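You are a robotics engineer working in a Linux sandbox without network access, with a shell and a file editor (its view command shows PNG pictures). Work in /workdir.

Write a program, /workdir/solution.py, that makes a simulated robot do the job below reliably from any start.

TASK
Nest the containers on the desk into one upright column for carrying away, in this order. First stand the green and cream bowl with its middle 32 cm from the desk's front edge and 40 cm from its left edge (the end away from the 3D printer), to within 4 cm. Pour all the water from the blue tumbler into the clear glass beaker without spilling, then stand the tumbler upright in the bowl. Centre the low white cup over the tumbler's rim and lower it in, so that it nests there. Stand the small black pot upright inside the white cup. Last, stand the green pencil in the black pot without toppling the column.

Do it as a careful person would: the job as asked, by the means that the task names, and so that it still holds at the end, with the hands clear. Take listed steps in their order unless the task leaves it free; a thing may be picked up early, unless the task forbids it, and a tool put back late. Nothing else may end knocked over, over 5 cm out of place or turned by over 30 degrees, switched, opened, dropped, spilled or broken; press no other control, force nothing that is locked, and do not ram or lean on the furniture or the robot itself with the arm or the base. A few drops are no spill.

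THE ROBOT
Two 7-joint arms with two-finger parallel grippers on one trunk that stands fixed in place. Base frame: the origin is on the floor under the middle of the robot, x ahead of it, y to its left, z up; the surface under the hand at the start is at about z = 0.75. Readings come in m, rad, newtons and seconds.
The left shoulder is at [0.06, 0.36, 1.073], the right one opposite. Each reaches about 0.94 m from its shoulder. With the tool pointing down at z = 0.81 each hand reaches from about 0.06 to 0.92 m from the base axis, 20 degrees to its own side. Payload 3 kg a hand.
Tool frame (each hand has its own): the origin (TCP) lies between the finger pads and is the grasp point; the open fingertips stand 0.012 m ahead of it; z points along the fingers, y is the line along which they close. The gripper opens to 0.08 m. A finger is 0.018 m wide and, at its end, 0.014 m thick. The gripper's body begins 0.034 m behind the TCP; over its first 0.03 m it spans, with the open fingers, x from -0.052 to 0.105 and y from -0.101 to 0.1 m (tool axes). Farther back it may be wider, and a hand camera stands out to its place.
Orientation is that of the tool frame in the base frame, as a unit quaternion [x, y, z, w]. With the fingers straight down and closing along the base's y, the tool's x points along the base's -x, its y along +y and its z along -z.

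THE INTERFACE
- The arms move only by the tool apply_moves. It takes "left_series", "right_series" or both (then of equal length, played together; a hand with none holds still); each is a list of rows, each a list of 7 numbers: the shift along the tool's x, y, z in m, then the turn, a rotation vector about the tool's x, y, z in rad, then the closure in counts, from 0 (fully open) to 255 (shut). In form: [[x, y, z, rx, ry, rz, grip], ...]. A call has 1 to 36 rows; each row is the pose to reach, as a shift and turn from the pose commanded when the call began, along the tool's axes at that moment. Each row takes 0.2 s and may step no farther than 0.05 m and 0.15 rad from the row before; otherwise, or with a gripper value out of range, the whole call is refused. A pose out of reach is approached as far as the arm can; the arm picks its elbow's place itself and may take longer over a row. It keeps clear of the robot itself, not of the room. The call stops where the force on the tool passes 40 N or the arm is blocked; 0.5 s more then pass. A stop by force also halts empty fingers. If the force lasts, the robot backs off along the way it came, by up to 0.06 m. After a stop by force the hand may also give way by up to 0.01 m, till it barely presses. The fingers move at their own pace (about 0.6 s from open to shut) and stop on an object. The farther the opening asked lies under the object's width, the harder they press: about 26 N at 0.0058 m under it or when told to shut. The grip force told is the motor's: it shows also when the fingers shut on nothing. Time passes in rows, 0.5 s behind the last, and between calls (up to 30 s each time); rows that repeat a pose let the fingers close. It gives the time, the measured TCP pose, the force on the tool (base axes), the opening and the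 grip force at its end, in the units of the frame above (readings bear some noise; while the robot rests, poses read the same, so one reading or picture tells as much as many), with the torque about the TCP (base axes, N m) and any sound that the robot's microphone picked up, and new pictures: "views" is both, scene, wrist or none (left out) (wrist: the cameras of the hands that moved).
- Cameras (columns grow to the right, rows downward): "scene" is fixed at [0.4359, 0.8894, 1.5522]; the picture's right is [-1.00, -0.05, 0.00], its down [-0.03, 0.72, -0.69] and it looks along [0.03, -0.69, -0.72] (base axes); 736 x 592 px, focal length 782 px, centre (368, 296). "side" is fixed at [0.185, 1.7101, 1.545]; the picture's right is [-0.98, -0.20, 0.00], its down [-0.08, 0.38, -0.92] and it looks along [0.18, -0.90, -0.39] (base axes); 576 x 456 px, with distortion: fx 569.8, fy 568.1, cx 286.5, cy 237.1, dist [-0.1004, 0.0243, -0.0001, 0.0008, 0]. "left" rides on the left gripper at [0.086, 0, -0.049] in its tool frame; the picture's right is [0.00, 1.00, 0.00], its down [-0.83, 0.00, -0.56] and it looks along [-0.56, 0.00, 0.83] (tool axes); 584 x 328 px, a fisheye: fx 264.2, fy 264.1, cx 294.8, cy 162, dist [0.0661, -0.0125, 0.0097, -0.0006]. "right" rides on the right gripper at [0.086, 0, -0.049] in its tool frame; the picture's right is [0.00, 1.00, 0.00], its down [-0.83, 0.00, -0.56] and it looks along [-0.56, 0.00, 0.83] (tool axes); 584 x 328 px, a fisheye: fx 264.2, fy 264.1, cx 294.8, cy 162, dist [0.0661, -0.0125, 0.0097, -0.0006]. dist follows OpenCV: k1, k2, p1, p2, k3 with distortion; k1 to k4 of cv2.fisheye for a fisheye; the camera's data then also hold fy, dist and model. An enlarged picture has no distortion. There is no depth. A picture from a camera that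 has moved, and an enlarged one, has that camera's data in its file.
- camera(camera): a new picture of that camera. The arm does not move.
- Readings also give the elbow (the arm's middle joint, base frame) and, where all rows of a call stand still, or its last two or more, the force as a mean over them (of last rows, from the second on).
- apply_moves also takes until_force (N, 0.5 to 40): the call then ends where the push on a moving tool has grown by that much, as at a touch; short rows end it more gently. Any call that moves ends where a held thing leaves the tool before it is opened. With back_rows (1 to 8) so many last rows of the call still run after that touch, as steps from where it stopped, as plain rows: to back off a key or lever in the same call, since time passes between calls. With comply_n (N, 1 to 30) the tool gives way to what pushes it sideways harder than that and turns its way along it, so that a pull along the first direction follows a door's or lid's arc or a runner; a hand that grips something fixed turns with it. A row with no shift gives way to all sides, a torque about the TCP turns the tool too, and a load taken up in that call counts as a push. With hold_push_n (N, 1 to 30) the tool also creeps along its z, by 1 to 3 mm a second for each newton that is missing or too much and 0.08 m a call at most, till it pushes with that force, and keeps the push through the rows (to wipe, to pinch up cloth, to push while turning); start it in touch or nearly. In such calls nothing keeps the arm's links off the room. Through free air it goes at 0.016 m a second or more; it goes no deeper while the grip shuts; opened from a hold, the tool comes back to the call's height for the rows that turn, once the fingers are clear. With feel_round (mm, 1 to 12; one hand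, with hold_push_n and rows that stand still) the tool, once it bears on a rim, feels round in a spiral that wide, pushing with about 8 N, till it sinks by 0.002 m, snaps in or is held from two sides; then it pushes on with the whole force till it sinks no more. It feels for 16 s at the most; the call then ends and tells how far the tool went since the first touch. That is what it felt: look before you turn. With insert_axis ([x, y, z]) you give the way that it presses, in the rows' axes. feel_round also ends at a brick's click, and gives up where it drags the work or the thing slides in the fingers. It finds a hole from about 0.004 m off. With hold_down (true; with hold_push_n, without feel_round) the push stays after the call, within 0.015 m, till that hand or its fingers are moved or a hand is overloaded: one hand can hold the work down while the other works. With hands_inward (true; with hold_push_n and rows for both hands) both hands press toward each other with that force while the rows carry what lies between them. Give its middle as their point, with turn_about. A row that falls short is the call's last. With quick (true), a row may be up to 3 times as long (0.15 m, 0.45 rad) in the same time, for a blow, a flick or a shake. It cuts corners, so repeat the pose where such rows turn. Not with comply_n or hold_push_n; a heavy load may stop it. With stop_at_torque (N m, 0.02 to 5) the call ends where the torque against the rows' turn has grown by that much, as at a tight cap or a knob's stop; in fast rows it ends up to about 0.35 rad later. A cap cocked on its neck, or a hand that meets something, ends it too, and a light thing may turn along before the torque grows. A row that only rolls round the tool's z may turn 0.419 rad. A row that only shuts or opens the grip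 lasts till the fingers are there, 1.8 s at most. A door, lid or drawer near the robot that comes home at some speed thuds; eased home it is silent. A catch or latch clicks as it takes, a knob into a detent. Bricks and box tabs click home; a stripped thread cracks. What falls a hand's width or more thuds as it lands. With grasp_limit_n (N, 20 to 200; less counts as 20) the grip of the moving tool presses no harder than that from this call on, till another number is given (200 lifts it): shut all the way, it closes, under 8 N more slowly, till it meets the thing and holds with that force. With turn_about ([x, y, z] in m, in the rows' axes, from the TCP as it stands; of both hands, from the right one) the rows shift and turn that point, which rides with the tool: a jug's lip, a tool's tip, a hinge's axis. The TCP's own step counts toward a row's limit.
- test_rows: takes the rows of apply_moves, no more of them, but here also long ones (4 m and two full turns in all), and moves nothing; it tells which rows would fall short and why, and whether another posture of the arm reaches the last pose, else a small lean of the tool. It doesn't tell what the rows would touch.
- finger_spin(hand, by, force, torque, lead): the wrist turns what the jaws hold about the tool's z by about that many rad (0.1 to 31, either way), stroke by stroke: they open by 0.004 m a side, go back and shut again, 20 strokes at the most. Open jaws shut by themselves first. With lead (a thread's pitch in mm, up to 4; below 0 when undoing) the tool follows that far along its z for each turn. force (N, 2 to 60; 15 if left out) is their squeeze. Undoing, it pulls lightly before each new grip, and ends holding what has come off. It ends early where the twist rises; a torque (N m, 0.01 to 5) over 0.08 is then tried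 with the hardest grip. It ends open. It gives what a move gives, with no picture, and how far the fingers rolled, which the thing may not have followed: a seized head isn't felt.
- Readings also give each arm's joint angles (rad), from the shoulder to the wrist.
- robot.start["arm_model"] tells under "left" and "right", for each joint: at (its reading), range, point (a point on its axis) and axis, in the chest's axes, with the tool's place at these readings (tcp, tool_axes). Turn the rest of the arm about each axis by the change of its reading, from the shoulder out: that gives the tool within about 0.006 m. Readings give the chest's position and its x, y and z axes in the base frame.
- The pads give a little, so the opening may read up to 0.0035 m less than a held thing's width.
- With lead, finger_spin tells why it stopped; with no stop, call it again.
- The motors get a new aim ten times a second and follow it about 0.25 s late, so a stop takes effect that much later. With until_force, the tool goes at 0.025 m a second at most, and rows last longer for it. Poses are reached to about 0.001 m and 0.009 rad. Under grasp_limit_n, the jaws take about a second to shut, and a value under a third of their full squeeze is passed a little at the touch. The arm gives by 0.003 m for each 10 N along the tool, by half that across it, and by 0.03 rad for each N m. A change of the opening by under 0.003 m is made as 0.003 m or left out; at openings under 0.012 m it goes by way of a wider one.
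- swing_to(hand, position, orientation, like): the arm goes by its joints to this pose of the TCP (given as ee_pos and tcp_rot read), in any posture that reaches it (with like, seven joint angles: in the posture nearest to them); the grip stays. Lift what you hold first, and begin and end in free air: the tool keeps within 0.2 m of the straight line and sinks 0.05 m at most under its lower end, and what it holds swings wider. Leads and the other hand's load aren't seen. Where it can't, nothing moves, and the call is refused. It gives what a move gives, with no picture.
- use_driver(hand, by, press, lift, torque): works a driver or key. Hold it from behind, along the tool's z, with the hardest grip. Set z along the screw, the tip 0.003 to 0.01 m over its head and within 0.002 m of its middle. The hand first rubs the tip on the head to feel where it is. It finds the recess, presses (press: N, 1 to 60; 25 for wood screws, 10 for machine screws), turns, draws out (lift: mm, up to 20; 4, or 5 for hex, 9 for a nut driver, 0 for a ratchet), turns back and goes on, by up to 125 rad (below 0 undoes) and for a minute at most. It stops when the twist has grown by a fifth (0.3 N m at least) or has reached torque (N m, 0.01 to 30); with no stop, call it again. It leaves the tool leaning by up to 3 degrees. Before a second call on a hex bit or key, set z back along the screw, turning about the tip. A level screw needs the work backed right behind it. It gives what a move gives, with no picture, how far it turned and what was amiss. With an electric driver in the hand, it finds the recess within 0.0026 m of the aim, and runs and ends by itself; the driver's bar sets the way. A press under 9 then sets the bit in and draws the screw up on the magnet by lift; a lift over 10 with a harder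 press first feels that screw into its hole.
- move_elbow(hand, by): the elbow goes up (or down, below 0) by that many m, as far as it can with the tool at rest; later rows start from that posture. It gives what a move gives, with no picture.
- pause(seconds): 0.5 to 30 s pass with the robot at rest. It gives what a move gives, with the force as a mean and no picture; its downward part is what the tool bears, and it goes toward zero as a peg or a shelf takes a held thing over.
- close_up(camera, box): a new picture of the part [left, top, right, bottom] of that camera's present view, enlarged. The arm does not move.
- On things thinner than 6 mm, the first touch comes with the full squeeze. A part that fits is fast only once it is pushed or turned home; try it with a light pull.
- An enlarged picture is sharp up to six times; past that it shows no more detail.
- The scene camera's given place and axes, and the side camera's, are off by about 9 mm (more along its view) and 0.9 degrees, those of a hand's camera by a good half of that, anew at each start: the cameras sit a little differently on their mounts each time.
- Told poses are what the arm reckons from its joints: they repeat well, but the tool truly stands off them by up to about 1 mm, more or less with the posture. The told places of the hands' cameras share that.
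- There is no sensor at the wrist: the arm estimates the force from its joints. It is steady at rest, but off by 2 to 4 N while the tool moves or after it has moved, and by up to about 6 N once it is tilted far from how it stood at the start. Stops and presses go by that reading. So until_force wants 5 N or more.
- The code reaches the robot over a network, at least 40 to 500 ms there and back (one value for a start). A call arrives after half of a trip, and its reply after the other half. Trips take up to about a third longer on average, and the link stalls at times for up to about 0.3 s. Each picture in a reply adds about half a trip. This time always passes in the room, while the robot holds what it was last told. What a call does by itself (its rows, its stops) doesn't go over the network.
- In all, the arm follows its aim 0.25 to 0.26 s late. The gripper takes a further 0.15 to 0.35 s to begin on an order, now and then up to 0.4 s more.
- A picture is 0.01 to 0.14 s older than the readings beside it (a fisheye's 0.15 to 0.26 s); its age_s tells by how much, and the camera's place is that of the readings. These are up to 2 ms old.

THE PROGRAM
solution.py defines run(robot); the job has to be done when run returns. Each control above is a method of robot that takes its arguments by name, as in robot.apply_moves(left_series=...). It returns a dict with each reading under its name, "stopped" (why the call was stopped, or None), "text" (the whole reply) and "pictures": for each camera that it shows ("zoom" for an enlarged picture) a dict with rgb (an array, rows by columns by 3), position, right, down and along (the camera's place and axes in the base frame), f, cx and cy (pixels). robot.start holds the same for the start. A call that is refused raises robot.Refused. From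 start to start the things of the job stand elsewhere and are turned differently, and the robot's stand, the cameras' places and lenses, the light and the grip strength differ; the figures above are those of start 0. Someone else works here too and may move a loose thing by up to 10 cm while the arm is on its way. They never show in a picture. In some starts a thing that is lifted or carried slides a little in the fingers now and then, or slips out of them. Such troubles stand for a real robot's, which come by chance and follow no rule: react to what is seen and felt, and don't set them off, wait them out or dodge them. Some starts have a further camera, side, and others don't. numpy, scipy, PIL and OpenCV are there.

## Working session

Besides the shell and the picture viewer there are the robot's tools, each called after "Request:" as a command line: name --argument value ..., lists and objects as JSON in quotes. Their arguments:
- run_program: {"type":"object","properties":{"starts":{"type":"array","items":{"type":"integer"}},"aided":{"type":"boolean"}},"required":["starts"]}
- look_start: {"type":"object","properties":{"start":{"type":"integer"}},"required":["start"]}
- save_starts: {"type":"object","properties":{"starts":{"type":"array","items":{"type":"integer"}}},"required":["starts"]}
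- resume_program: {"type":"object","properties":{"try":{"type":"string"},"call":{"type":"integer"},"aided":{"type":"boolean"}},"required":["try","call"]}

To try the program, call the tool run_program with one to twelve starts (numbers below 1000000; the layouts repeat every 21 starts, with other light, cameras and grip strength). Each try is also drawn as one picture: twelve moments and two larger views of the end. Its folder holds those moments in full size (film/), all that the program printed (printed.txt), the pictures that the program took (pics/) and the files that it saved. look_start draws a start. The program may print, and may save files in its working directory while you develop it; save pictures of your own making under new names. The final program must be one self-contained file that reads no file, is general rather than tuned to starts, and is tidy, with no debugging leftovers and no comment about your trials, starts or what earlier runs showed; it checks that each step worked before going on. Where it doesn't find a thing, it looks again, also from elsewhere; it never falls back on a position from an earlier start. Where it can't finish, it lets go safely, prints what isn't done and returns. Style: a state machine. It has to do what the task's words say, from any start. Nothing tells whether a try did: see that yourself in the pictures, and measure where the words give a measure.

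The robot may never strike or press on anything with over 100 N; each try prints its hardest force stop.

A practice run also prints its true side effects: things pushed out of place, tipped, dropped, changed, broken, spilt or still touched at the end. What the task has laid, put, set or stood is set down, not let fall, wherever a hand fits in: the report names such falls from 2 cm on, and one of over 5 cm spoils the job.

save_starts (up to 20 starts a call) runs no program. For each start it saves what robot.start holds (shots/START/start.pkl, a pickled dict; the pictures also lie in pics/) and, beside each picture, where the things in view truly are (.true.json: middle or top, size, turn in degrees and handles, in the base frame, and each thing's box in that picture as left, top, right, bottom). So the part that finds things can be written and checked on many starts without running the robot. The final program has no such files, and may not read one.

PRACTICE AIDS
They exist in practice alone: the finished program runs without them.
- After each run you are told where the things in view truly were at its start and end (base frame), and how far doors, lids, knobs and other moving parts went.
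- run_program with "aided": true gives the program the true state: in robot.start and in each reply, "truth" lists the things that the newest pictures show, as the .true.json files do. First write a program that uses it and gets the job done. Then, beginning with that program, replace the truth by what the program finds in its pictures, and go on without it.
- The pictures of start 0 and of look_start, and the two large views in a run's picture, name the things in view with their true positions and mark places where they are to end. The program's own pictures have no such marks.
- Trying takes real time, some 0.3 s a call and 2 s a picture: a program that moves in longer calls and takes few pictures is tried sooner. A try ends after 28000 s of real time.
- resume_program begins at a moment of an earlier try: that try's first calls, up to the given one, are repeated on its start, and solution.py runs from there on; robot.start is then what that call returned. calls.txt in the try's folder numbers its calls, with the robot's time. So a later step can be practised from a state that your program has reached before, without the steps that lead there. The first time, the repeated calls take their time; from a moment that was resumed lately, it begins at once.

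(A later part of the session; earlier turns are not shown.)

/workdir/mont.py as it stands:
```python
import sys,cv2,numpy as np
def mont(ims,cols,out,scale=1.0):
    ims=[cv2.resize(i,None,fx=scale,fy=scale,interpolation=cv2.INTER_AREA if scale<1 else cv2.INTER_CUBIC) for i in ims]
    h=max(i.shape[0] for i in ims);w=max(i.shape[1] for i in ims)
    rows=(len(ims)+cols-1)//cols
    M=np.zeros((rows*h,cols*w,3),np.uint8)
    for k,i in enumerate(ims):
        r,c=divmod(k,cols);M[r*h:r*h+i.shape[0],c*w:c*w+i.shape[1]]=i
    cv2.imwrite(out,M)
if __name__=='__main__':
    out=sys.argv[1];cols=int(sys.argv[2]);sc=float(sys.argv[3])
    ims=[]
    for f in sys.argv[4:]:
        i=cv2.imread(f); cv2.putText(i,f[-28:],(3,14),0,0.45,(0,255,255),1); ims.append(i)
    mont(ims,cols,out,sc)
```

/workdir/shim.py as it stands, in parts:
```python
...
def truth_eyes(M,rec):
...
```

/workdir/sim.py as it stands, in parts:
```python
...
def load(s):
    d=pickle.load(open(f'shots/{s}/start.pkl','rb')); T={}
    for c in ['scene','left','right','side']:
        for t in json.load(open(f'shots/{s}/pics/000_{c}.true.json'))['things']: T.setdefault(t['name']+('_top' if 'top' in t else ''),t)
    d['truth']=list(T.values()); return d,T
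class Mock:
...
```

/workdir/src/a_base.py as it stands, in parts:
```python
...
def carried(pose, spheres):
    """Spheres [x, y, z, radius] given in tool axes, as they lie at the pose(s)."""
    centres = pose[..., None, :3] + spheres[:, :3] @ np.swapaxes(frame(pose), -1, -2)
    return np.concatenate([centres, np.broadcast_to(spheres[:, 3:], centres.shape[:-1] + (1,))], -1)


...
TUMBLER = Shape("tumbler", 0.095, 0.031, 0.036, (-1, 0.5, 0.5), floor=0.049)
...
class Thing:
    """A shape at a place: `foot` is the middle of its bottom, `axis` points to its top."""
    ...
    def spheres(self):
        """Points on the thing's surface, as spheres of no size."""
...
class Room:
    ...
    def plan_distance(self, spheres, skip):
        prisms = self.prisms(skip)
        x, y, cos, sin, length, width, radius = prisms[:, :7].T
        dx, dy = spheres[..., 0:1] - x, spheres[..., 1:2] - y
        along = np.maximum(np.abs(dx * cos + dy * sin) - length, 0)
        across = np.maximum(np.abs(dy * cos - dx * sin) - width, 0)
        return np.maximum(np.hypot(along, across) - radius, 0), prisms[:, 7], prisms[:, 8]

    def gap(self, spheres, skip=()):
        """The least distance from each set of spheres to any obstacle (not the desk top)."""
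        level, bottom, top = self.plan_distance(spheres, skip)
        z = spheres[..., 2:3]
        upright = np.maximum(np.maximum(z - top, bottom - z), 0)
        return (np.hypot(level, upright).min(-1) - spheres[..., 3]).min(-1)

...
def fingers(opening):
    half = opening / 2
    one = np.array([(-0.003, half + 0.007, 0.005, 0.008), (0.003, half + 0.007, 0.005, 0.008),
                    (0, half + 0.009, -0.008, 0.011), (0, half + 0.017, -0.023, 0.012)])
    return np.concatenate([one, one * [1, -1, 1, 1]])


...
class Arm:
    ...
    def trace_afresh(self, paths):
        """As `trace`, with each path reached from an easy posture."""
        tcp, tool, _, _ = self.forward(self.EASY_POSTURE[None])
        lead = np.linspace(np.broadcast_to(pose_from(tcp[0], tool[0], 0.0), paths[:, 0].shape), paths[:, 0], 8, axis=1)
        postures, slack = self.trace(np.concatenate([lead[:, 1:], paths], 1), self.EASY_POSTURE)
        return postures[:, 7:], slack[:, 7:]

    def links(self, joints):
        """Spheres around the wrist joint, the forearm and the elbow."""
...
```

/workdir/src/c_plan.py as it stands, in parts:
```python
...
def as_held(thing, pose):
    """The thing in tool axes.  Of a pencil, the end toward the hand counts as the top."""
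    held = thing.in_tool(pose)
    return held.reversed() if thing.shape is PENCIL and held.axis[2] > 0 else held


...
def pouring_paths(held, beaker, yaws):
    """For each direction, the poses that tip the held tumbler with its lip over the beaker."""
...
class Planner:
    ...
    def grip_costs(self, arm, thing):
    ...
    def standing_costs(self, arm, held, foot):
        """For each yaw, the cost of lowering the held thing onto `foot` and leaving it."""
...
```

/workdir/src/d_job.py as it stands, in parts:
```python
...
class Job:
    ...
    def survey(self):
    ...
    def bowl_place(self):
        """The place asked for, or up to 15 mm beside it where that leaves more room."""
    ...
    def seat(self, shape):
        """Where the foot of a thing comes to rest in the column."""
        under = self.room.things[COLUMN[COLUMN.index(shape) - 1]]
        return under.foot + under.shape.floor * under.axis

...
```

```bash
cd /workdir && cat shim.py sim.py build.sh solution.py; cat src/b_eyes.py
```

```text
"""dev shim: records calls, logs truth, optionally replaces Eyes by the truth"""
import sys,pickle,time,shutil,numpy as np
from scipy.spatial.transform import Rotation as Rot
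np.set_printoptions(precision=4,suppress=True,linewidth=200)
NAMES={'bowl':'BOWL','water tumbler':'TUMBLER','lab beaker':'BEAKER','desiccant cup':'CUP','printed pot':'POT','pencil':'PENCIL','spray bottle':'BOTTLE'}
class Rec:
    def __init__(s,robot):
        s.r=robot; s.start=robot.start; s.Refused=robot.Refused; s.truth={}; s.rec=[]; s.L=dict(robot.start); s.n=0; s.job=None; s.note(robot.start); s.seen=dict(s.truth); s.tag=''
    def note(s,r):
        for t in r.get('truth') or []:
            s.truth[t['name']+('_top' if 'top' in t else '')]=t
    def __getattr__(s,name):
        f=getattr(s.r,name)
        def g(**k):
            r=f(**k); s.n+=1; s.note(r); s.L.update({a:b for a,b in r.items() if a not in('pictures','truth')})
            fr=sys._getframe(1); st=[]
            while fr and len(st)<12:
                if 'main' in fr.f_code.co_filename: st.append(fr.f_code.co_name)
                fr=fr.f_back
            st=[x for x in st if x not in('call','play','glide','go','run','<lambda>')]
            J=s.job
            for c,p in (r.get('pictures') or {}).items():
                s.rec.append(dict(n=s.n,cam=k.get('camera'),kind=c,pic=p,L={a:b for a,b in s.L.items() if a not in('arm_model','text','pictures','truth')},truth={a:b for a,b in s.truth.items() if a in NAMES or a=='black desk top_top'},stack=st,
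                    held={a.side:(a.held.shape.name,a.held.foot,a.held.axis) for a in J.arms if a.held} if J else {},stacked=[x.name for x in J.room.stacked] if J else []))
            if name in('apply_moves','pause'):
                h='left' if 'left_series' in k else 'right'
                if name=='pause' and J: h=next((a.side for a in J.arms if a.held),'left')
                msg=f"    #{s.n} t={s.L['clock']} {'<'.join(st[:3])} {h[0]} n={len(k.get(h+'_series',[]))} p={np.round(s.L[h+'_ee_pos'],3).tolist()} w={s.L[h+'_width']}"
                if J:
                    a=J.arms[h=='right']; msg+=f" ypr={np.degrees(a.pose[3:]).round().tolist()} q={np.round(s.L[h+'_joint angles'],1).tolist()}"
                    if a.held:
                        nm=[n for n,v in NAMES.items() if v.lower()==a.held.shape.name][0]
                        if nm in s.truth:
                            t=s.truth[nm]; R=Rot.from_quat(s.L[h+'_tcp_rot']).as_matrix()
                            msg+=f" heldErr={((R.T@(np.array(t['centre'])-s.L[h+'_ee_pos'])-a.held.middle)*1000).round().tolist()} tilt={t['tilt']}"
                print(msg)
                for l in r['text'].split('\n'):
                    if any(w in l for w in('stopped','reach','sound','heard','short','thud','clear of')): print('      !!',l[:170])
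                for n in NAMES:
                    if n in s.truth:
                        c=np.array(s.truth[n]['centre']); held=J and any(a.held and a.held.shape.name==NAMES[n].lower() for a in J.arms)
                        if n in s.seen and not held and np.linalg.norm(c-s.seen[n]['centre'])>0.0025: print('      ** MOVED',n,s.seen[n]['centre'],'->',c.tolist(),'tilt',s.truth[n].get('tilt'))
                        s.seen[n]=s.truth[n]
            return r
        return g
def true_thing(M,name,t):
    sh=getattr(M,NAMES[name]); c=np.array(t['centre'])
    if name=='pencil' and c[2]<0.76: ax=-M.heading(np.radians(t['yaw']))
    elif name=='spray bottle': return M.Thing(sh,np.array([c[0],c[1],0.75]),M.UP)
    else: ax=M.UP
    return M.Thing(sh,c-ax*sh.height/2,ax)
def truth_eyes(M,rec):
    class TE:
        def __init__(s,link,room): s.link,s.room=link,room
        def look(s,arm): s.link.call('camera',camera=arm.side); return arm
        def survey(s,views):
            s.room.corner=np.array(rec.truth['black desk top_top']['top'])+[-.3,.38,0]; s.refresh(None)
            s.room.things.setdefault(M.BOTTLE,M.Thing(M.BOTTLE,s.room.on_desk(.228,-.69),M.UP))
        def refresh(s,view,focus=None):
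            for n in NAMES:
                if n in rec.truth and not any(a.held and a.held.shape is getattr(M,NAMES[n]) for a in rec.job.arms): s.room.things[getattr(M,NAMES[n])]=true_thing(M,n,rec.truth[n])
        def look_for_beaker(s,arm):
            o=[a for a in rec.job.arms if a is not arm][0]; s.link.call('camera',camera='scene'); s.refresh(None)
        def is_bare(s,feet,r): return np.ones(len(feet),bool)
        def held_thing(s,view,arm):
            n=[n for n,v in NAMES.items() if getattr(M,v) is arm.held.shape][0]
            c=M.frame(arm.pose).T@(np.array(rec.truth[n]['centre'])-arm.pose[:3])
            if n=='bowl': return M.Thing(M.BOWL,arm.held.foot+(c-arm.held.middle),arm.held.axis)
            return arm.held.moved(c-arm.held.middle)
    return TE
def run(robot,truth=False,hook=None):
    out=sys.stdout; sys.stdout=open('log.txt','w',buffering=1)
    shutil.copy('/workdir/main.py','main_used.py'); sys.path.insert(0,'/workdir'); import main as M
    rec=Rec(robot)
    if truth: M.Eyes=truth_eyes(M,rec)
    t=time.time(); c=time.process_time()
    try:
        job=M.Job(rec); rec.job=job
        if hook: hook(M,job,rec)
        job.run()
        print('setbacks',job.setbacks,file=out)
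    except Exception:
        import traceback; traceback.print_exc(file=sys.stdout); print('EXC',file=out)
    finally:
        print('real',round(time.time()-t),'cpu',round(time.process_time()-c))
        pickle.dump(rec.rec,open('rec.pkl','wb'))
"""offline kinematic mock to test planner"""
import sys,pickle,json,time,numpy as np, main as M, shim
from scipy.spatial.transform import Rotation as Rot
def load(s):
    d=pickle.load(open(f'shots/{s}/start.pkl','rb')); T={}
    for c in ['scene','left','right','side']:
        for t in json.load(open(f'shots/{s}/pics/000_{c}.true.json'))['things']: T.setdefault(t['name']+('_top' if 'top' in t else ''),t)
    d['truth']=list(T.values()); return d,T
class Mock:
    class Refused(Exception): pass
    def __init__(s,k,jit=None):
        s.start,s.T=load(k); s.L=dict(s.start); s.job=None; s.minslack=9; s.rows=0
        if jit: jit(s.T)
    def reply(s): return {**s.L,'truth':[dict(t) for t in s.T.values()],'pictures':{},'stopped':None,'text':''}
    def camera(s,camera): return s.reply()
    def pause(s,seconds): return s.reply()
    def apply_moves(s,left_series=None,right_series=None,until_force=None,**k):
        h='left' if left_series else 'right'; rows=np.array(left_series or right_series); a=s.job.arms[h=='right']
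        assert len(rows)<=36; st=np.diff(np.vstack([np.zeros(7),rows]),axis=0); assert np.linalg.norm(st[:,:3],axis=1).max()<0.05
        Rs=Rot.from_rotvec(np.vstack([np.zeros(3),rows[:,3:6]])); assert (Rs[:-1].inv()*Rs[1:]).magnitude().max()<0.15
        p=np.array(s.L[h+'_ee_pos']); R=Rot.from_quat(s.L[h+'_tcp_rot']).as_matrix(); q=np.array(s.L[h+'_joint angles'])[None]
        for r in rows:
            P=p+R@r[:3]; Q=R@Rot.from_rotvec(r[3:6]).as_matrix()
            for _ in range(2): q,e=a.step_toward(q,P[None],Q[None])
            s.minslack=min(s.minslack,(q-a.low).min(),(a.high-q).min(),q[0,3]-0.47)
        s.L[h+'_ee_pos']=P.tolist(); s.L[h+'_tcp_rot']=Rot.from_matrix(Q).as_quat().tolist(); s.L[h+'_joint angles']=q[0].tolist(); s.L['clock']=round(s.L['clock']+0.2*len(rows)+0.8,1)
        g=rows[-1,6]
        if g<255: s.L[h+'_width']=round(0.08*(1-g/255),4)
        else:
            n=min(shim.NAMES,key=lambda n: np.linalg.norm(np.array(s.T[n]['centre'])-P)-(0.06 if n=='bowl' else 0) if n in s.T else 9) if not a.held else [n for n,v in shim.NAMES.items() if getattr(M,v) is a.held.shape][0]
            s.L[h+'_width']=0.0035 if n=='bowl' else round(2*getattr(M,shim.NAMES[n]).rim_radius-0.001,4)
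            if a.held:
                c=P+Q@a.held.middle
                s.T[n]={**s.T[n],'centre':c.round(4).tolist()}
        return s.reply()
def go(k,verbose=False,jit=None):
    import io,contextlib
    m=Mock(k,jit); rec=shim.Rec(m); M.Eyes=shim.truth_eyes(M,rec); job=M.Job(rec); rec.job=m.job=job
    t=time.time(); f=io.StringIO()
    with contextlib.redirect_stdout(sys.stdout if verbose else f): job.run()
    o=f.getvalue()
    gr=[l.split()[3][0]+l.split('ypr=')[1].split(']')[0].replace('.0','').replace(' ','')+']' for l in o.split('\n') if 'set_opening' in l or 'pour' in l and 'n=0' in l]
    print(k,'t',m.L['clock'],'cpu',round(time.time()-t),'slack',round(m.minslack,2),' '.join(gr),set(l.strip() for l in o.split('\n') if 'setback' in l))
    return job
if __name__=='__main__':
    a=sys.argv[1:]
    for k in (range(21) if not a else map(int,a)): go(k,len(a)==1)
cd /workdir; cat src/a_base.py src/b_eyes.py src/c_plan.py src/d_job.py > main.py; python3 -m py_compile main.py
import sys; sys.path.insert(0,'/workdir')
import shim
def run(robot): shim.run(robot,truth=True)


class Eyes:
    pass
```

```bash
cd /workdir && cat > dbg1.py <<'EOF'
import sys,numpy as np, sim, shim, main as M
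def setup(k):
    m=sim.Mock(k); rec=shim.Rec(m); M.Eyes=shim.truth_eyes(M,rec); job=M.Job(rec); rec.job=m.job=job
    job.eyes.survey(None)
    return job
for k in map(int,sys.argv[1:]):
    job=setup(k); R=job.room; P=job.planner
    R.things[M.BOWL]=M.Thing(M.BOWL,job.bowl_place(),M.UP); R.stacked=[M.BOWL]
    print(k,'corner',R.corner,{s.name:t.foot[:2].round(3).tolist() for s,t in R.things.items()})
    for arm in job.arms:
        poses,c=P.grip_costs(arm,R.things[M.TUMBLER])
        print(arm.side,'grip',{int(round(np.degrees(p[3]))):round(float(x),1) for p,x in zip(poses,c) if np.isfinite(x)})
        held=M.as_held(R.things[M.TUMBLER],poses[0])
        paths = M.pouring_paths(held, R.things[M.BEAKER], M.YAWS)[:, ::2]
        hand = M.carried(paths, np.concatenate([M.HAND, M.fingers(2 * M.TUMBLER.rim_radius)]))
        tumbler = M.carried(paths, held.spheres())
        g1=R.gap(hand,[M.TUMBLER]).min(1); g2=R.gap(tumbler,[M.TUMBLER,M.BEAKER]).min(1)
        po,sl=arm.trace_afresh(paths); lg=R.gap(arm.links(po)).min(1)
        for y,a,b,c,d in zip(M.YAWS,g1,g2,lg,sl.min(1)):
            if d>0: print('   ',int(round(np.degrees(y))),'hand %.3f tumb %.3f link %.3f slack %.2f'%(a,b,c,d))
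        c=P.standing_costs(arm,held,job.seat(M.TUMBLER))
        print('  stand',{int(round(np.degrees(p))):round(float(x),1) for p,x in zip(M.YAWS,c) if np.isfinite(x)})
EOF
sh build.sh; OMP_NUM_THREADS=1 python3 dbg1.py 0 2
```

```text
0 corner [0.35 0.5  0.75] {'bowl': [0.67, 0.1], 'tumbler': [0.421, 0.335], 'beaker': [0.735, 0.394], 'cup': [0.691, -0.171], 'pot': [0.497, 0.116], 'pencil': [0.557, -0.184], 'spray bottle': [0.578, -0.19]}
left grip {-225: 3.3, -210: 1.8, -195: 1.4, -180: 1.3, -165: 1.2, -150: 1.2, -135: 1.3, -120: 1.4, -105: 1.5, -90: 1.8, -75: 2.3, -60: 3.4}
    -120 hand -0.032 tumb 0.031 link -0.003 slack 0.05
    -105 hand -0.018 tumb 0.051 link -0.009 slack 0.57
    -90 hand -0.020 tumb 0.069 link -0.014 slack 0.80
    -75 hand -0.013 tumb 0.071 link -0.007 slack 0.58
    75 hand -0.049 tumb 0.071 link -0.058 slack 0.21
    90 hand -0.049 tumb 0.049 link -0.036 slack 0.13
    105 hand -0.049 tumb 0.026 link -0.003 slack 0.04
  stand {-240: 3.0, -225: 1.8, -210: 1.5, -195: 1.5, -180: 1.4, -165: 1.3, -150: 1.2, -135: 1.1, -120: 1.1, -105: 1.1, -90: 1.1, -75: 1.1, -60: 1.2, -45: 1.3, -30: 1.4, -15: 1.4, 0: 1.3, 15: 1.2, 30: 1.5, 45: 1.8, 60: 2.6}
right grip {-30: 2.3, -15: 1.6, 0: 1.3, 15: 1.1, 30: 1.0, 45: 1.0, 60: 1.0, 75: 1.0, 90: 1.1, 105: 1.1, 120: 1.1, 135: 1.2, 150: 1.6}
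  stand {-60: 2.8, -45: 1.8, -30: 1.5, -15: 1.2, 0: 1.1, 15: 1.1, 30: 1.2, 45: 1.2, 60: 1.2, 75: 1.1, 90: 1.1, 105: 1.2, 120: 1.3, 135: 1.7}
2 corner [0.3  0.45 0.75] {'bowl': [0.62, 0.05], 'tumbler': [0.446, 0.091], 'beaker': [0.785, 0.144], 'cup': [0.548, -0.034], 'pot': [0.474, 0.173], 'pencil': [0.507, -0.234], 'spray bottle': [0.528, -0.24]}
left grip {-255: 3.2, -240: 2.1, -225: 2.5, -210: 5.6, -195: 5.5, -180: 5.4, -165: 2.8, -150: 1.3, -135: 1.4, -120: 2.0, -105: 2.3, -90: 1.9, -75: 1.5, -60: 2.6}
    -105 hand -0.025 tumb 0.002 link -0.007 slack 0.16
    75 hand -0.049 tumb 0.032 link -0.025 slack 0.16
  stand {-255: 5.1, -240: 2.1, -225: 1.6, -210: 1.3, -195: 1.2, -180: 1.2, -165: 1.1, -150: 1.6, -135: 1.1, -120: 1.1, -105: 1.1, -90: 1.1, -75: 1.1, -60: 1.3, -45: 1.4, -30: 1.5, -15: 1.4, 0: 1.2, 15: 1.4, 30: 1.8, 45: 2.5, 60: 4.9}
right grip {-15: 4.8, 0: 2.8, 15: 1.9, 30: 1.4, 45: 1.5, 60: 1.5, 75: 1.4, 90: 1.3, 105: 1.2, 120: 1.4, 135: 2.2, 150: 5.4, 165: 5.4, 180: 5.4, 195: 2.8, 210: 1.3, 225: 1.4, 240: 2.2, 255: 2.7}
  stand {-60: 4.8, -45: 2.3, -30: 1.7, -15: 1.4, 0: 1.2, 15: 1.2, 30: 1.3, 45: 1.3, 60: 1.2, 75: 1.2, 90: 1.1, 105: 1.1, 120: 1.1, 135: 1.1, 150: 1.2, 165: 1.4, 180: 1.8, 255: 5.1}
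```

```bash
cd /workdir && python3 - <<'EOF'
import sim,numpy as np
d,T=sim.load(0)
for k,t in T.items(): print(k,{a:b for a,b in t.items() if a not in('name','box')})
EOF
cat > dbg2.py <<'EOF'
import sys,numpy as np, sim, shim, main as M
def setup(k):
    m=sim.Mock(k); rec=shim.Rec(m); M.Eyes=shim.truth_eyes(M,rec); job=M.Job(rec); rec.job=m.job=job
    job.eyes.survey(None)
    return job
KN=['pbase','phead','pframe','psu','small','tower','wall','bins','carton']
def worst(R,sph,skip):
    level,bottom,top=R.plan_distance(sph,skip); z=sph[...,2:3]
    d=np.hypot(level,np.maximum(np.maximum(z-top,bottom-z),0))-sph[...,3:4]
    names=KN+[s.name for s in R.things if s not in skip]
    i=np.unravel_index(np.argmin(d),d.shape); return '%.3f %s step%d sph%d'%(d[i],names[i[-1]],i[0],i[1])
if __name__=='__main__':
  for k in map(int,sys.argv[1:]):
    job=setup(k); R=job.room; P=job.planner
    R.things[M.BOWL]=M.Thing(M.BOWL,job.bowl_place(),M.UP); R.stacked=[M.BOWL]
    print(k,'beaker rel corner',(R.things[M.BEAKER].foot-R.corner)[:2].round(3),R.things[M.BEAKER].foot[:2].round(3))
    for arm in job.arms:
        poses,c=P.grip_costs(arm,R.things[M.TUMBLER])
        held=M.as_held(R.things[M.TUMBLER],poses[0])
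        paths = M.pouring_paths(held, R.things[M.BEAKER], M.YAWS)[:, ::2]
        hand = M.carried(paths, np.concatenate([M.HAND, M.fingers(2 * M.TUMBLER.rim_radius)]))
        tumbler = M.carried(paths, held.spheres())
        po,sl=arm.trace_afresh(paths); lk=arm.links(po)
        for i,y in enumerate(M.YAWS):
            if sl[i].min()>0: print('   ',arm.side[0],int(round(np.degrees(y))),'slack %.2f'%sl[i].min(),'|',worst(R,hand[i],[M.TUMBLER]),'|',worst(R,tumbler[i],[M.TUMBLER,M.BEAKER]),'|',worst(R,lk[i],[]))
EOF
OMP_NUM_THREADS=1 python3 dbg2.py 0 2 4 5 7 8 9 10 14 17 19 20
```

```text
bowl {'centre': [0.789, 0.045, 0.783], 'size': [0.156, 0.152, 0.066], 'yaw': 177.0, 'tilt': 0, 'foot_top_z': [0.75, 0.816]}
black desk top_top {'top': [0.65, 0.12, 0.75], 'size': [0.72, 0.56], 'yaw': -90.0}
water tumbler {'centre': [0.421, 0.335, 0.798], 'size': [0.072, 0.07, 0.095], 'yaw': 41.0, 'tilt': 0, 'foot_top_z': [0.75, 0.845]}
lab beaker {'centre': [0.735, 0.394, 0.797], 'size': [0.075, 0.071, 0.095], 'yaw': 110.0, 'tilt': 0, 'foot_top_z': [0.75, 0.845]}
bowl_top {'top': [0.789, 0.045, 0.754], 'size': [0.059, 0.059], 'yaw': 177.0}
desiccant cup {'centre': [0.691, -0.171, 0.773], 'size': [0.066, 0.064, 0.045], 'yaw': 67.0, 'tilt': 0, 'foot_top_z': [0.75, 0.795]}
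printed pot {'centre': [0.497, 0.116, 0.779], 'size': [0.038, 0.038, 0.058], 'yaw': -82.0, 'tilt': 0, 'foot_top_z': [0.75, 0.808]}
silica cup_top {'top': [0.691, -0.171, 0.754], 'size': [0.038, 0.038], 'yaw': 67.0}
pencil {'centre': [0.577, -0.124, 0.754], 'size': [0.127, 0.007, 0.008], 'yaw': -108.0, 'tilt': 30, 'foot_top_z': [0.748, 0.759]}
tool stand_top {'top': [0.497, 0.116, 0.754], 'size': [0.024, 0.024], 'yaw': -82.0}
print head lead {'centre': [0.616, -0.309, 1.046], 'corners': [[0.655, -0.263, 0.957], [0.633, -0.265, 1.037], [0.601, -0.355, 1.054], [0.604, -0.362, 0.971]], 'top_z': 1.118}
spray button {'centre': [0.578, -0.19, 0.858], 'handles': [[0.578, -0.19, 0.864]], 'moves': 'slides', 'axis': [0.0, 0.0, -1.0], 'now': -0.0, 'shut_open': [0.0, 0.004]}
gantry end stop {'centre': [0.663, -0.274, 0.886], 'moves': 'slides', 'axis': [0.0, 0.0, -1.0], 'now': -0.0, 'shut_open': [0.0, 0.002]}
spray bottle {'centre': [0.578, -0.19, 0.798], 'size': [0.031, 0.031, 0.096], 'yaw': -142.0, 'tilt': 0, 'foot_top_z': [0.75, 0.846]}
gantry lead {'centre': [0.761, -0.268, 0.896], 'corners': [[0.796, -0.271, 0.907], [0.685, -0.262, 0.935], [0.685, -0.262, 0.935], [0.796, -0.271, 0.916]], 'top_z': 0.958}
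print head {'centre': [0.588, -0.378, 0.925], 'moves': 'slides', 'axis': [0.0, -1.0, 0.0], 'now': 0.0, 'shut_open': [0.0, 0.17]}
0 beaker rel corner [ 0.385 -0.106] [0.735 0.394]
    l -120 slack 0.05 | -0.032 tower step1 sph42 | 0.031 tower step0 sph39 | -0.003 carton step0 sph2
    l -105 slack 0.57 | -0.018 tower step2 sph35 | 0.051 tower step0 sph38 | -0.009 carton step0 sph2
    l -90 slack 0.80 | -0.020 carton step0 sph38 | 0.069 tower step2 sph38 | -0.014 carton step0 sph2
    l -75 slack 0.58 | -0.013 carton step0 sph38 | 0.071 tower step9 sph38 | -0.007 carton step0 sph2
    l 75 slack 0.21 | -0.049 carton step9 sph47 | 0.071 tower step9 sph33 | -0.058 carton step9 sph2
    l 90 slack 0.13 | -0.049 carton step9 sph47 | 0.049 small step0 sph3 | -0.036 carton step9 sph2
    l 105 slack 0.04 | -0.049 carton step9 sph47 | 0.026 small step0 sph3 | -0.003 carton step9 sph2
2 beaker rel corner [ 0.485 -0.306] [0.785 0.144]
    l -105 slack 0.16 | -0.025 tower step0 sph45 | 0.002 small step0 sph5 | -0.007 tower step0 sph2
    l 75 slack 0.16 | -0.049 tower step9 sph47 | 0.032 bowl step2 sph9 | -0.025 tower step9 sph1
4 beaker rel corner [ 0.513 -0.332] [0.863 0.068]
5 beaker rel corner [ 0.484 -0.344] [0.784 0.106]
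7 beaker rel corner [ 0.338 -0.082] [0.688 0.318]
    l -225 slack 0.03 | -0.030 carton step9 sph47 | 0.034 small step0 sph2 | -0.059 carton step8 sph3
    l -135 slack 0.43 | -0.019 tower step0 sph28 | 0.057 tower step6 sph8 | 0.004 carton step0 sph2
    l -120 slack 0.73 | -0.017 carton step0 sph38 | 0.064 carton step5 sph2 | -0.003 carton step0 sph2
    l -105 slack 0.98 | -0.032 carton step0 sph44 | 0.056 carton step4 sph1 | -0.009 carton step0 sph2
    l -90 slack 0.89 | -0.038 carton step0 sph44 | 0.053 carton step4 sph1 | -0.014 carton step0 sph2
    l -75 slack 0.72 | -0.032 carton step0 sph44 | 0.056 carton step4 sph10 | -0.017 carton step0 sph2
    l -60 slack 0.33 | -0.017 carton step0 sph38 | 0.065 carton step5 sph9 | 0.003 carton step0 sph2
    l 60 slack 0.15 | -0.049 carton step9 sph47 | 0.121 tower step9 sph33 | -0.058 carton step9 sph2
    l 75 slack 0.09 | -0.049 carton step9 sph46 | 0.116 bowl step2 sph1 | -0.058 carton step9 sph2
    l 90 slack 0.03 | -0.049 carton step9 sph46 | 0.096 small step0 sph3 | -0.058 carton step9 sph2
8 beaker rel corner [ 0.37  -0.051] [0.77  0.449]
    l -90 slack 0.54 | -0.049 carton step0 sph43 | 0.022 carton step4 sph1 | -0.017 carton step0 sph2
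    l -75 slack 0.38 | -0.049 carton step0 sph43 | 0.025 carton step4 sph10 | -0.023 carton step0 sph2
    l 90 slack 0.21 | -0.049 carton step8 sph45 | 0.065 small step0 sph3 | -0.058 carton step9 sph2
    l 105 slack 0.10 | -0.049 carton step9 sph45 | 0.045 small step0 sph2 | -0.058 carton step9 sph2
9 beaker rel corner [ 0.351 -0.11 ] [0.751 0.39 ]
    l -105 slack 0.45 | -0.009 carton step0 sph38 | 0.084 tower step0 sph38 | -0.011 carton step0 sph2
    l -90 slack 0.75 | -0.016 carton step0 sph38 | 0.081 carton step4 sph1 | -0.015 carton step0 sph2
    l -75 slack 0.44 | -0.009 carton step0 sph38 | 0.084 carton step4 sph10 | -0.008 carton step0 sph2
    l 75 slack 0.24 | -0.049 carton step9 sph47 | 0.088 bowl step2 sph1 | -0.056 carton step9 sph2
    l 90 slack 0.15 | -0.049 carton step9 sph47 | 0.083 small step0 sph3 | -0.033 carton step9 sph2
    l 105 slack 0.04 | -0.049 carton step9 sph47 | 0.060 small step0 sph3 | 0.001 carton step9 sph2
10 beaker rel corner [ 0.364 -0.086] [0.664 0.364]
    l -135 slack 0.57 | -0.028 tower step0 sph28 | 0.033 tower step0 sph39 | 0.008 carton step0 sph2
    l -120 slack 0.81 | -0.013 tower step1 sph28 | 0.056 tower step0 sph38 | 0.001 carton step0 sph2
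    l -105 slack 1.00 | -0.028 carton step0 sph44 | 0.060 carton step4 sph1 | -0.004 carton step0 sph2
    l -90 slack 0.98 | -0.034 carton step0 sph44 | 0.057 carton step4 sph1 | -0.010 carton step0 sph2
    l -75 slack 0.86 | -0.028 carton step0 sph44 | 0.060 carton step4 sph10 | -0.007 carton step0 sph2
    l -60 slack 0.65 | -0.013 carton step0 sph38 | 0.069 carton step5 sph9 | 0.017 carton step0 sph2
    l -45 slack 0.25 | -0.024 tower step8 sph42 | 0.082 carton step5 sph9 | 0.057 carton step1 sph2
    l 45 slack 0.15 | -0.031 tower step9 sph41 | 0.100 tower step9 sph33 | -0.058 carton step9 sph2
    l 60 slack 0.11 | -0.049 carton step9 sph47 | 0.095 tower step9 sph33 | -0.058 carton step9 sph2
    l 75 slack 0.06 | -0.049 carton step9 sph46 | 0.091 tower step9 sph33 | -0.058 carton step9 sph2
    l 90 slack 0.01 | -0.049 carton step9 sph46 | 0.070 small step0 sph3 | -0.053 carton step9 sph2
14 beaker rel corner [ 0.36  -0.066] [0.76  0.334]
    l -105 slack 0.51 | -0.047 carton step0 sph44 | 0.040 carton step4 sph1 | -0.014 carton step0 sph2
    l -90 slack 0.65 | -0.047 carton step0 sph44 | 0.037 carton step4 sph1 | -0.021 carton step0 sph2
    l -75 slack 0.15 | -0.047 carton step0 sph44 | 0.040 carton step4 sph10 | -0.027 carton step0 sph2
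    l 75 slack 0.21 | -0.049 carton step9 sph46 | 0.095 tower step9 sph33 | -0.058 carton step9 sph2
    l 90 slack 0.12 | -0.049 carton step9 sph45 | 0.074 small step0 sph3 | -0.058 carton step9 sph2
    l 105 slack 0.00 | -0.049 carton step9 sph46 | 0.051 small step0 sph3 | -0.043 carton step9 sph2
17 beaker rel corner [ 0.392 -0.179] [0.742 0.271]
    l -120 slack 0.34 | -0.036 tower step0 sph42 | 0.014 tower step5 sph9 | 0.025 carton step0 sph2
    l -105 slack 0.73 | -0.033 tower step0 sph42 | 0.039 tower step6 sph8 | 0.018 carton step0 sph2
    l -90 slack 0.61 | -0.008 tower step0 sph28 | 0.062 tower step0 sph38 | 0.023 carton step0 sph2
    l -75 slack 0.03 | 0.007 tower step3 sph35 | 0.077 tower step3 sph38 | 0.042 carton step0 sph2
    l 60 slack 0.01 | -0.036 tower step9 sph41 | 0.026 bowl step2 sph1 | 0.006 carton step9 sph2
    l 75 slack 0.15 | -0.027 tower step9 sph41 | 0.021 bowl step2 sph1 | 0.015 carton step9 sph2
    l 90 slack 0.06 | -0.008 tower step9 sph29 | 0.026 bowl step2 sph10 | 0.037 carton step9 sph2
19 beaker rel corner [ 0.349 -0.053] [0.749 0.347]
    l -105 slack 0.57 | -0.049 carton step0 sph43 | 0.027 carton step4 sph1 | -0.013 carton step0 sph2
    l -90 slack 0.73 | -0.049 carton step0 sph43 | 0.024 carton step4 sph1 | -0.019 carton step0 sph2
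    l -75 slack 0.34 | -0.049 carton step0 sph43 | 0.027 carton step4 sph10 | -0.025 carton step0 sph2
    l 75 slack 0.20 | -0.049 carton step9 sph45 | 0.106 tower step9 sph33 | -0.058 carton step9 sph2
    l 90 slack 0.11 | -0.049 carton step9 sph45 | 0.086 small step0 sph3 | -0.058 carton step9 sph2
    l 105 slack 0.01 | -0.049 carton step9 sph45 | 0.065 small step0 sph3 | -0.056 carton step9 sph2
20 beaker rel corner [ 0.336 -0.116] [0.736 0.384]
    l -120 slack 0.11 | -0.005 tower step0 sph35 | 0.073 tower step6 sph8 | -0.002 carton step0 sph2
    l -105 slack 0.59 | -0.003 carton step0 sph38 | 0.090 carton step4 sph1 | -0.009 carton step0 sph2
    l -90 slack 0.79 | -0.010 carton step0 sph38 | 0.087 carton step4 sph1 | -0.011 carton step0 sph2
    l -75 slack 0.55 | -0.003 carton step0 sph38 | 0.090 carton step4 sph10 | -0.000 carton step0 sph2
    l 75 slack 0.21 | -0.049 carton step9 sph47 | 0.083 bowl step2 sph1 | -0.048 carton step9 sph2
    l 90 slack 0.12 | -0.049 carton step9 sph47 | 0.080 bowl step2 sph1 | -0.026 carton step9 sph2
    l 105 slack 0.03 | -0.049 carton step9 sph47 | 0.075 small step0 sph3 | 0.008 carton step9 sph2
```

```bash
cd /workdir && cat dev.py | head -60; ls shots/8/pics shots/4/pics; python3 mont.py v/m.png 2 1.2 shots/8/pics/000_scene.png shots/4/pics/000_scene.png shots/0/pics/000_side.png shots/0/pics/000_scene.png
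```

```text
import numpy as np, cv2, pickle, time
from scipy.spatial.transform import Rotation as Rot
np.set_printoptions(precision=4,suppress=True,linewidth=200)
def unit(v): v=np.asarray(v,float); return v/np.linalg.norm(v)
def rv(v): return Rot.from_rotvec(v).as_matrix()
DOWN=np.diag([-1.,1,-1])
def tool(yaw=0,pitch=0,roll=0):
    "yaw about base z; pitch>0 tips the fingers toward tool -x (away from camera side)"
    return rv([0,0,yaw])@DOWN@rv([0,-pitch,0])@rv([roll,0,0])
class Bot:
    def __init__(s,robot):
        s.r=robot; s.last=robot.start; s.grip={'left':0,'right':0}; s.truth={}; s.note(robot.start); s.log=[]
    def note(s,r):
        for t in r.get('truth') or []:
            if isinstance(t,dict) and 'name' in t: s.truth[t['name']+('_top' if 'top' in t else '')]=t
    def up(s,r):
        s.last={**s.last,**r}; s.note(r); return r
    def pose(s,h): return np.array(s.last[h+'_ee_pos']),Rot.from_quat(s.last[h+'_tcp_rot']).as_matrix()
    def rows(s,h,poses,grip):
        p0,R0=s.pose(h)
        return [list(map(float,R0.T@(p-p0)))+list(map(float,Rot.from_matrix(R0.T@R).as_rotvec()))+[grip] for p,R in poses]
    def play(s,h,poses,grip=None,**k):
        if grip is not None: s.grip[h]=grip
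        for i in range(0,len(poses),36):
            r=s.up(s.r.apply_moves(**{h+'_series':s.rows(h,poses[i:i+36],s.grip[h])},**k))
            if r['stopped']: print('STOP',r['stopped']); break
        return r
    def move(s,h,p,R=None,grip=None,step=0.035,turn=0.12,hold=0,**k):
        p0,R0=s.pose(h); p=np.array(p,float); R=R0 if R is None else R
        w=Rot.from_matrix(R0.T@R).as_rotvec()
        n=int(max(1,np.ceil(np.linalg.norm(p-p0)/step),np.ceil(np.linalg.norm(w)/turn)))
        return s.play(h,[(p0+(p-p0)*t,R0@rv(w*t)) for t in np.arange(1,n+1)/n]+[(p,R)]*hold,grip,**k)
    def cam(s,c):
        r=s.up(s.r.camera(camera=c)); return r['pictures'][c]
    def zoom(s,c,box):
        H,W=s.r.start['pictures'][c]['rgb'].shape[:2]; box=np.clip(box,0,[W-20,H-20,W,H]); box[2:]=np.maximum(box[2:],box[:2]+20)
        r=s.up(s.r.close_up(camera=c,box=[int(b) for b in box])); return r['pictures']['zoom']
def project(pic,P):
    P=np.asarray(P,float); R=np.array([pic['right'],pic['down'],pic['along']]); q=(P-pic['position'])@R.T
    x,y=q[...,0]/q[...,2],q[...,1]/q[...,2]
    if pic.get('model')=='fisheye':
        r=np.hypot(q[...,0],q[...,1])+1e-12; th=np.arctan2(r,q[...,2]); k=pic['dist']; t2=th*th
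        d=th*(1+t2*(k[0]+t2*(k[1]+t2*(k[2]+t2*k[3])))); x,y=q[...,0]/r*d,q[...,1]/r*d
    elif pic.get('model')=='radial':
        k=pic['dist']; r2=x*x+y*y; g=1+k[0]*r2+k[1]*r2*r2; x,y=x*g,y*g
    return np.stack([pic['cx']+pic['f']*x,pic['cy']+pic.get('fy',pic['f'])*y],-1)
def boxof(pic,c,r):
    pts=project(pic,np.array(c)+r*np.array([[1,0,0],[-1,0,0],[0,1,0],[0,-1,0],[0,0,1],[0,0,-1]]))
    return [*pts.min(0),*pts.max(0)]
def show(b,h,tag,*names):
    L=b.last
    print(f"[{tag}] t={L['clock']} p={L[h+'_ee_pos']} w={L[h+'_width']} gf={L[h+'_grip_force']} F={L[h+'_force']} T={L[h+'_torque']} q={L[h+'_joint angles']}", [ (n,b.truth[n]['centre'],b.truth[n].get('tilt'),b.truth[n].get('yaw'),b.truth[n].get('foot_top_z'),{k:v for k,v in b.truth[n].items() if k not in('name','centre','size','yaw','tilt','foot_top_z','box')}) for n in names], [l for l in L['text'].split('\n') if 'sound' in l or 'heard' in l])
def snap(b,c,r,cam='scene'):
    return b.zoom(cam,boxof(b.r.start['pictures'][cam],c,r))
def quiet():
    import sys; sys.stdout=open('log.txt','w',buffering=1)
def rel(b,h,n,tag):
    t=b.truth[n]; L=b.last; print(tag,L['clock'],np.array(t['centre'])-b.pose(h)[0],'tilt',t['tilt'],'yaw',t['yaw'],'w',L[h+'_width'],L[h+'_grip_force'],L[h+'_force'],{k:v for k,v in t.items() if k not in('name','centre','size','yaw','tilt','box')})
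shots/4/pics:
000_left.json
000_left.png
000_left.true.json
000_right.json
000_right.png
000_right.true.json
000_scene.json
000_scene.png
000_scene.true.json
000_side.json
000_side.png
000_side.true.json

shots/8/pics:
000_left.json
000_left.png
000_left.true.json
000_right.json
000_right.png
000_right.true.json
000_scene.json
000_scene.png
000_scene.true.json
000_side.json
000_side.png
000_side.true.json
```

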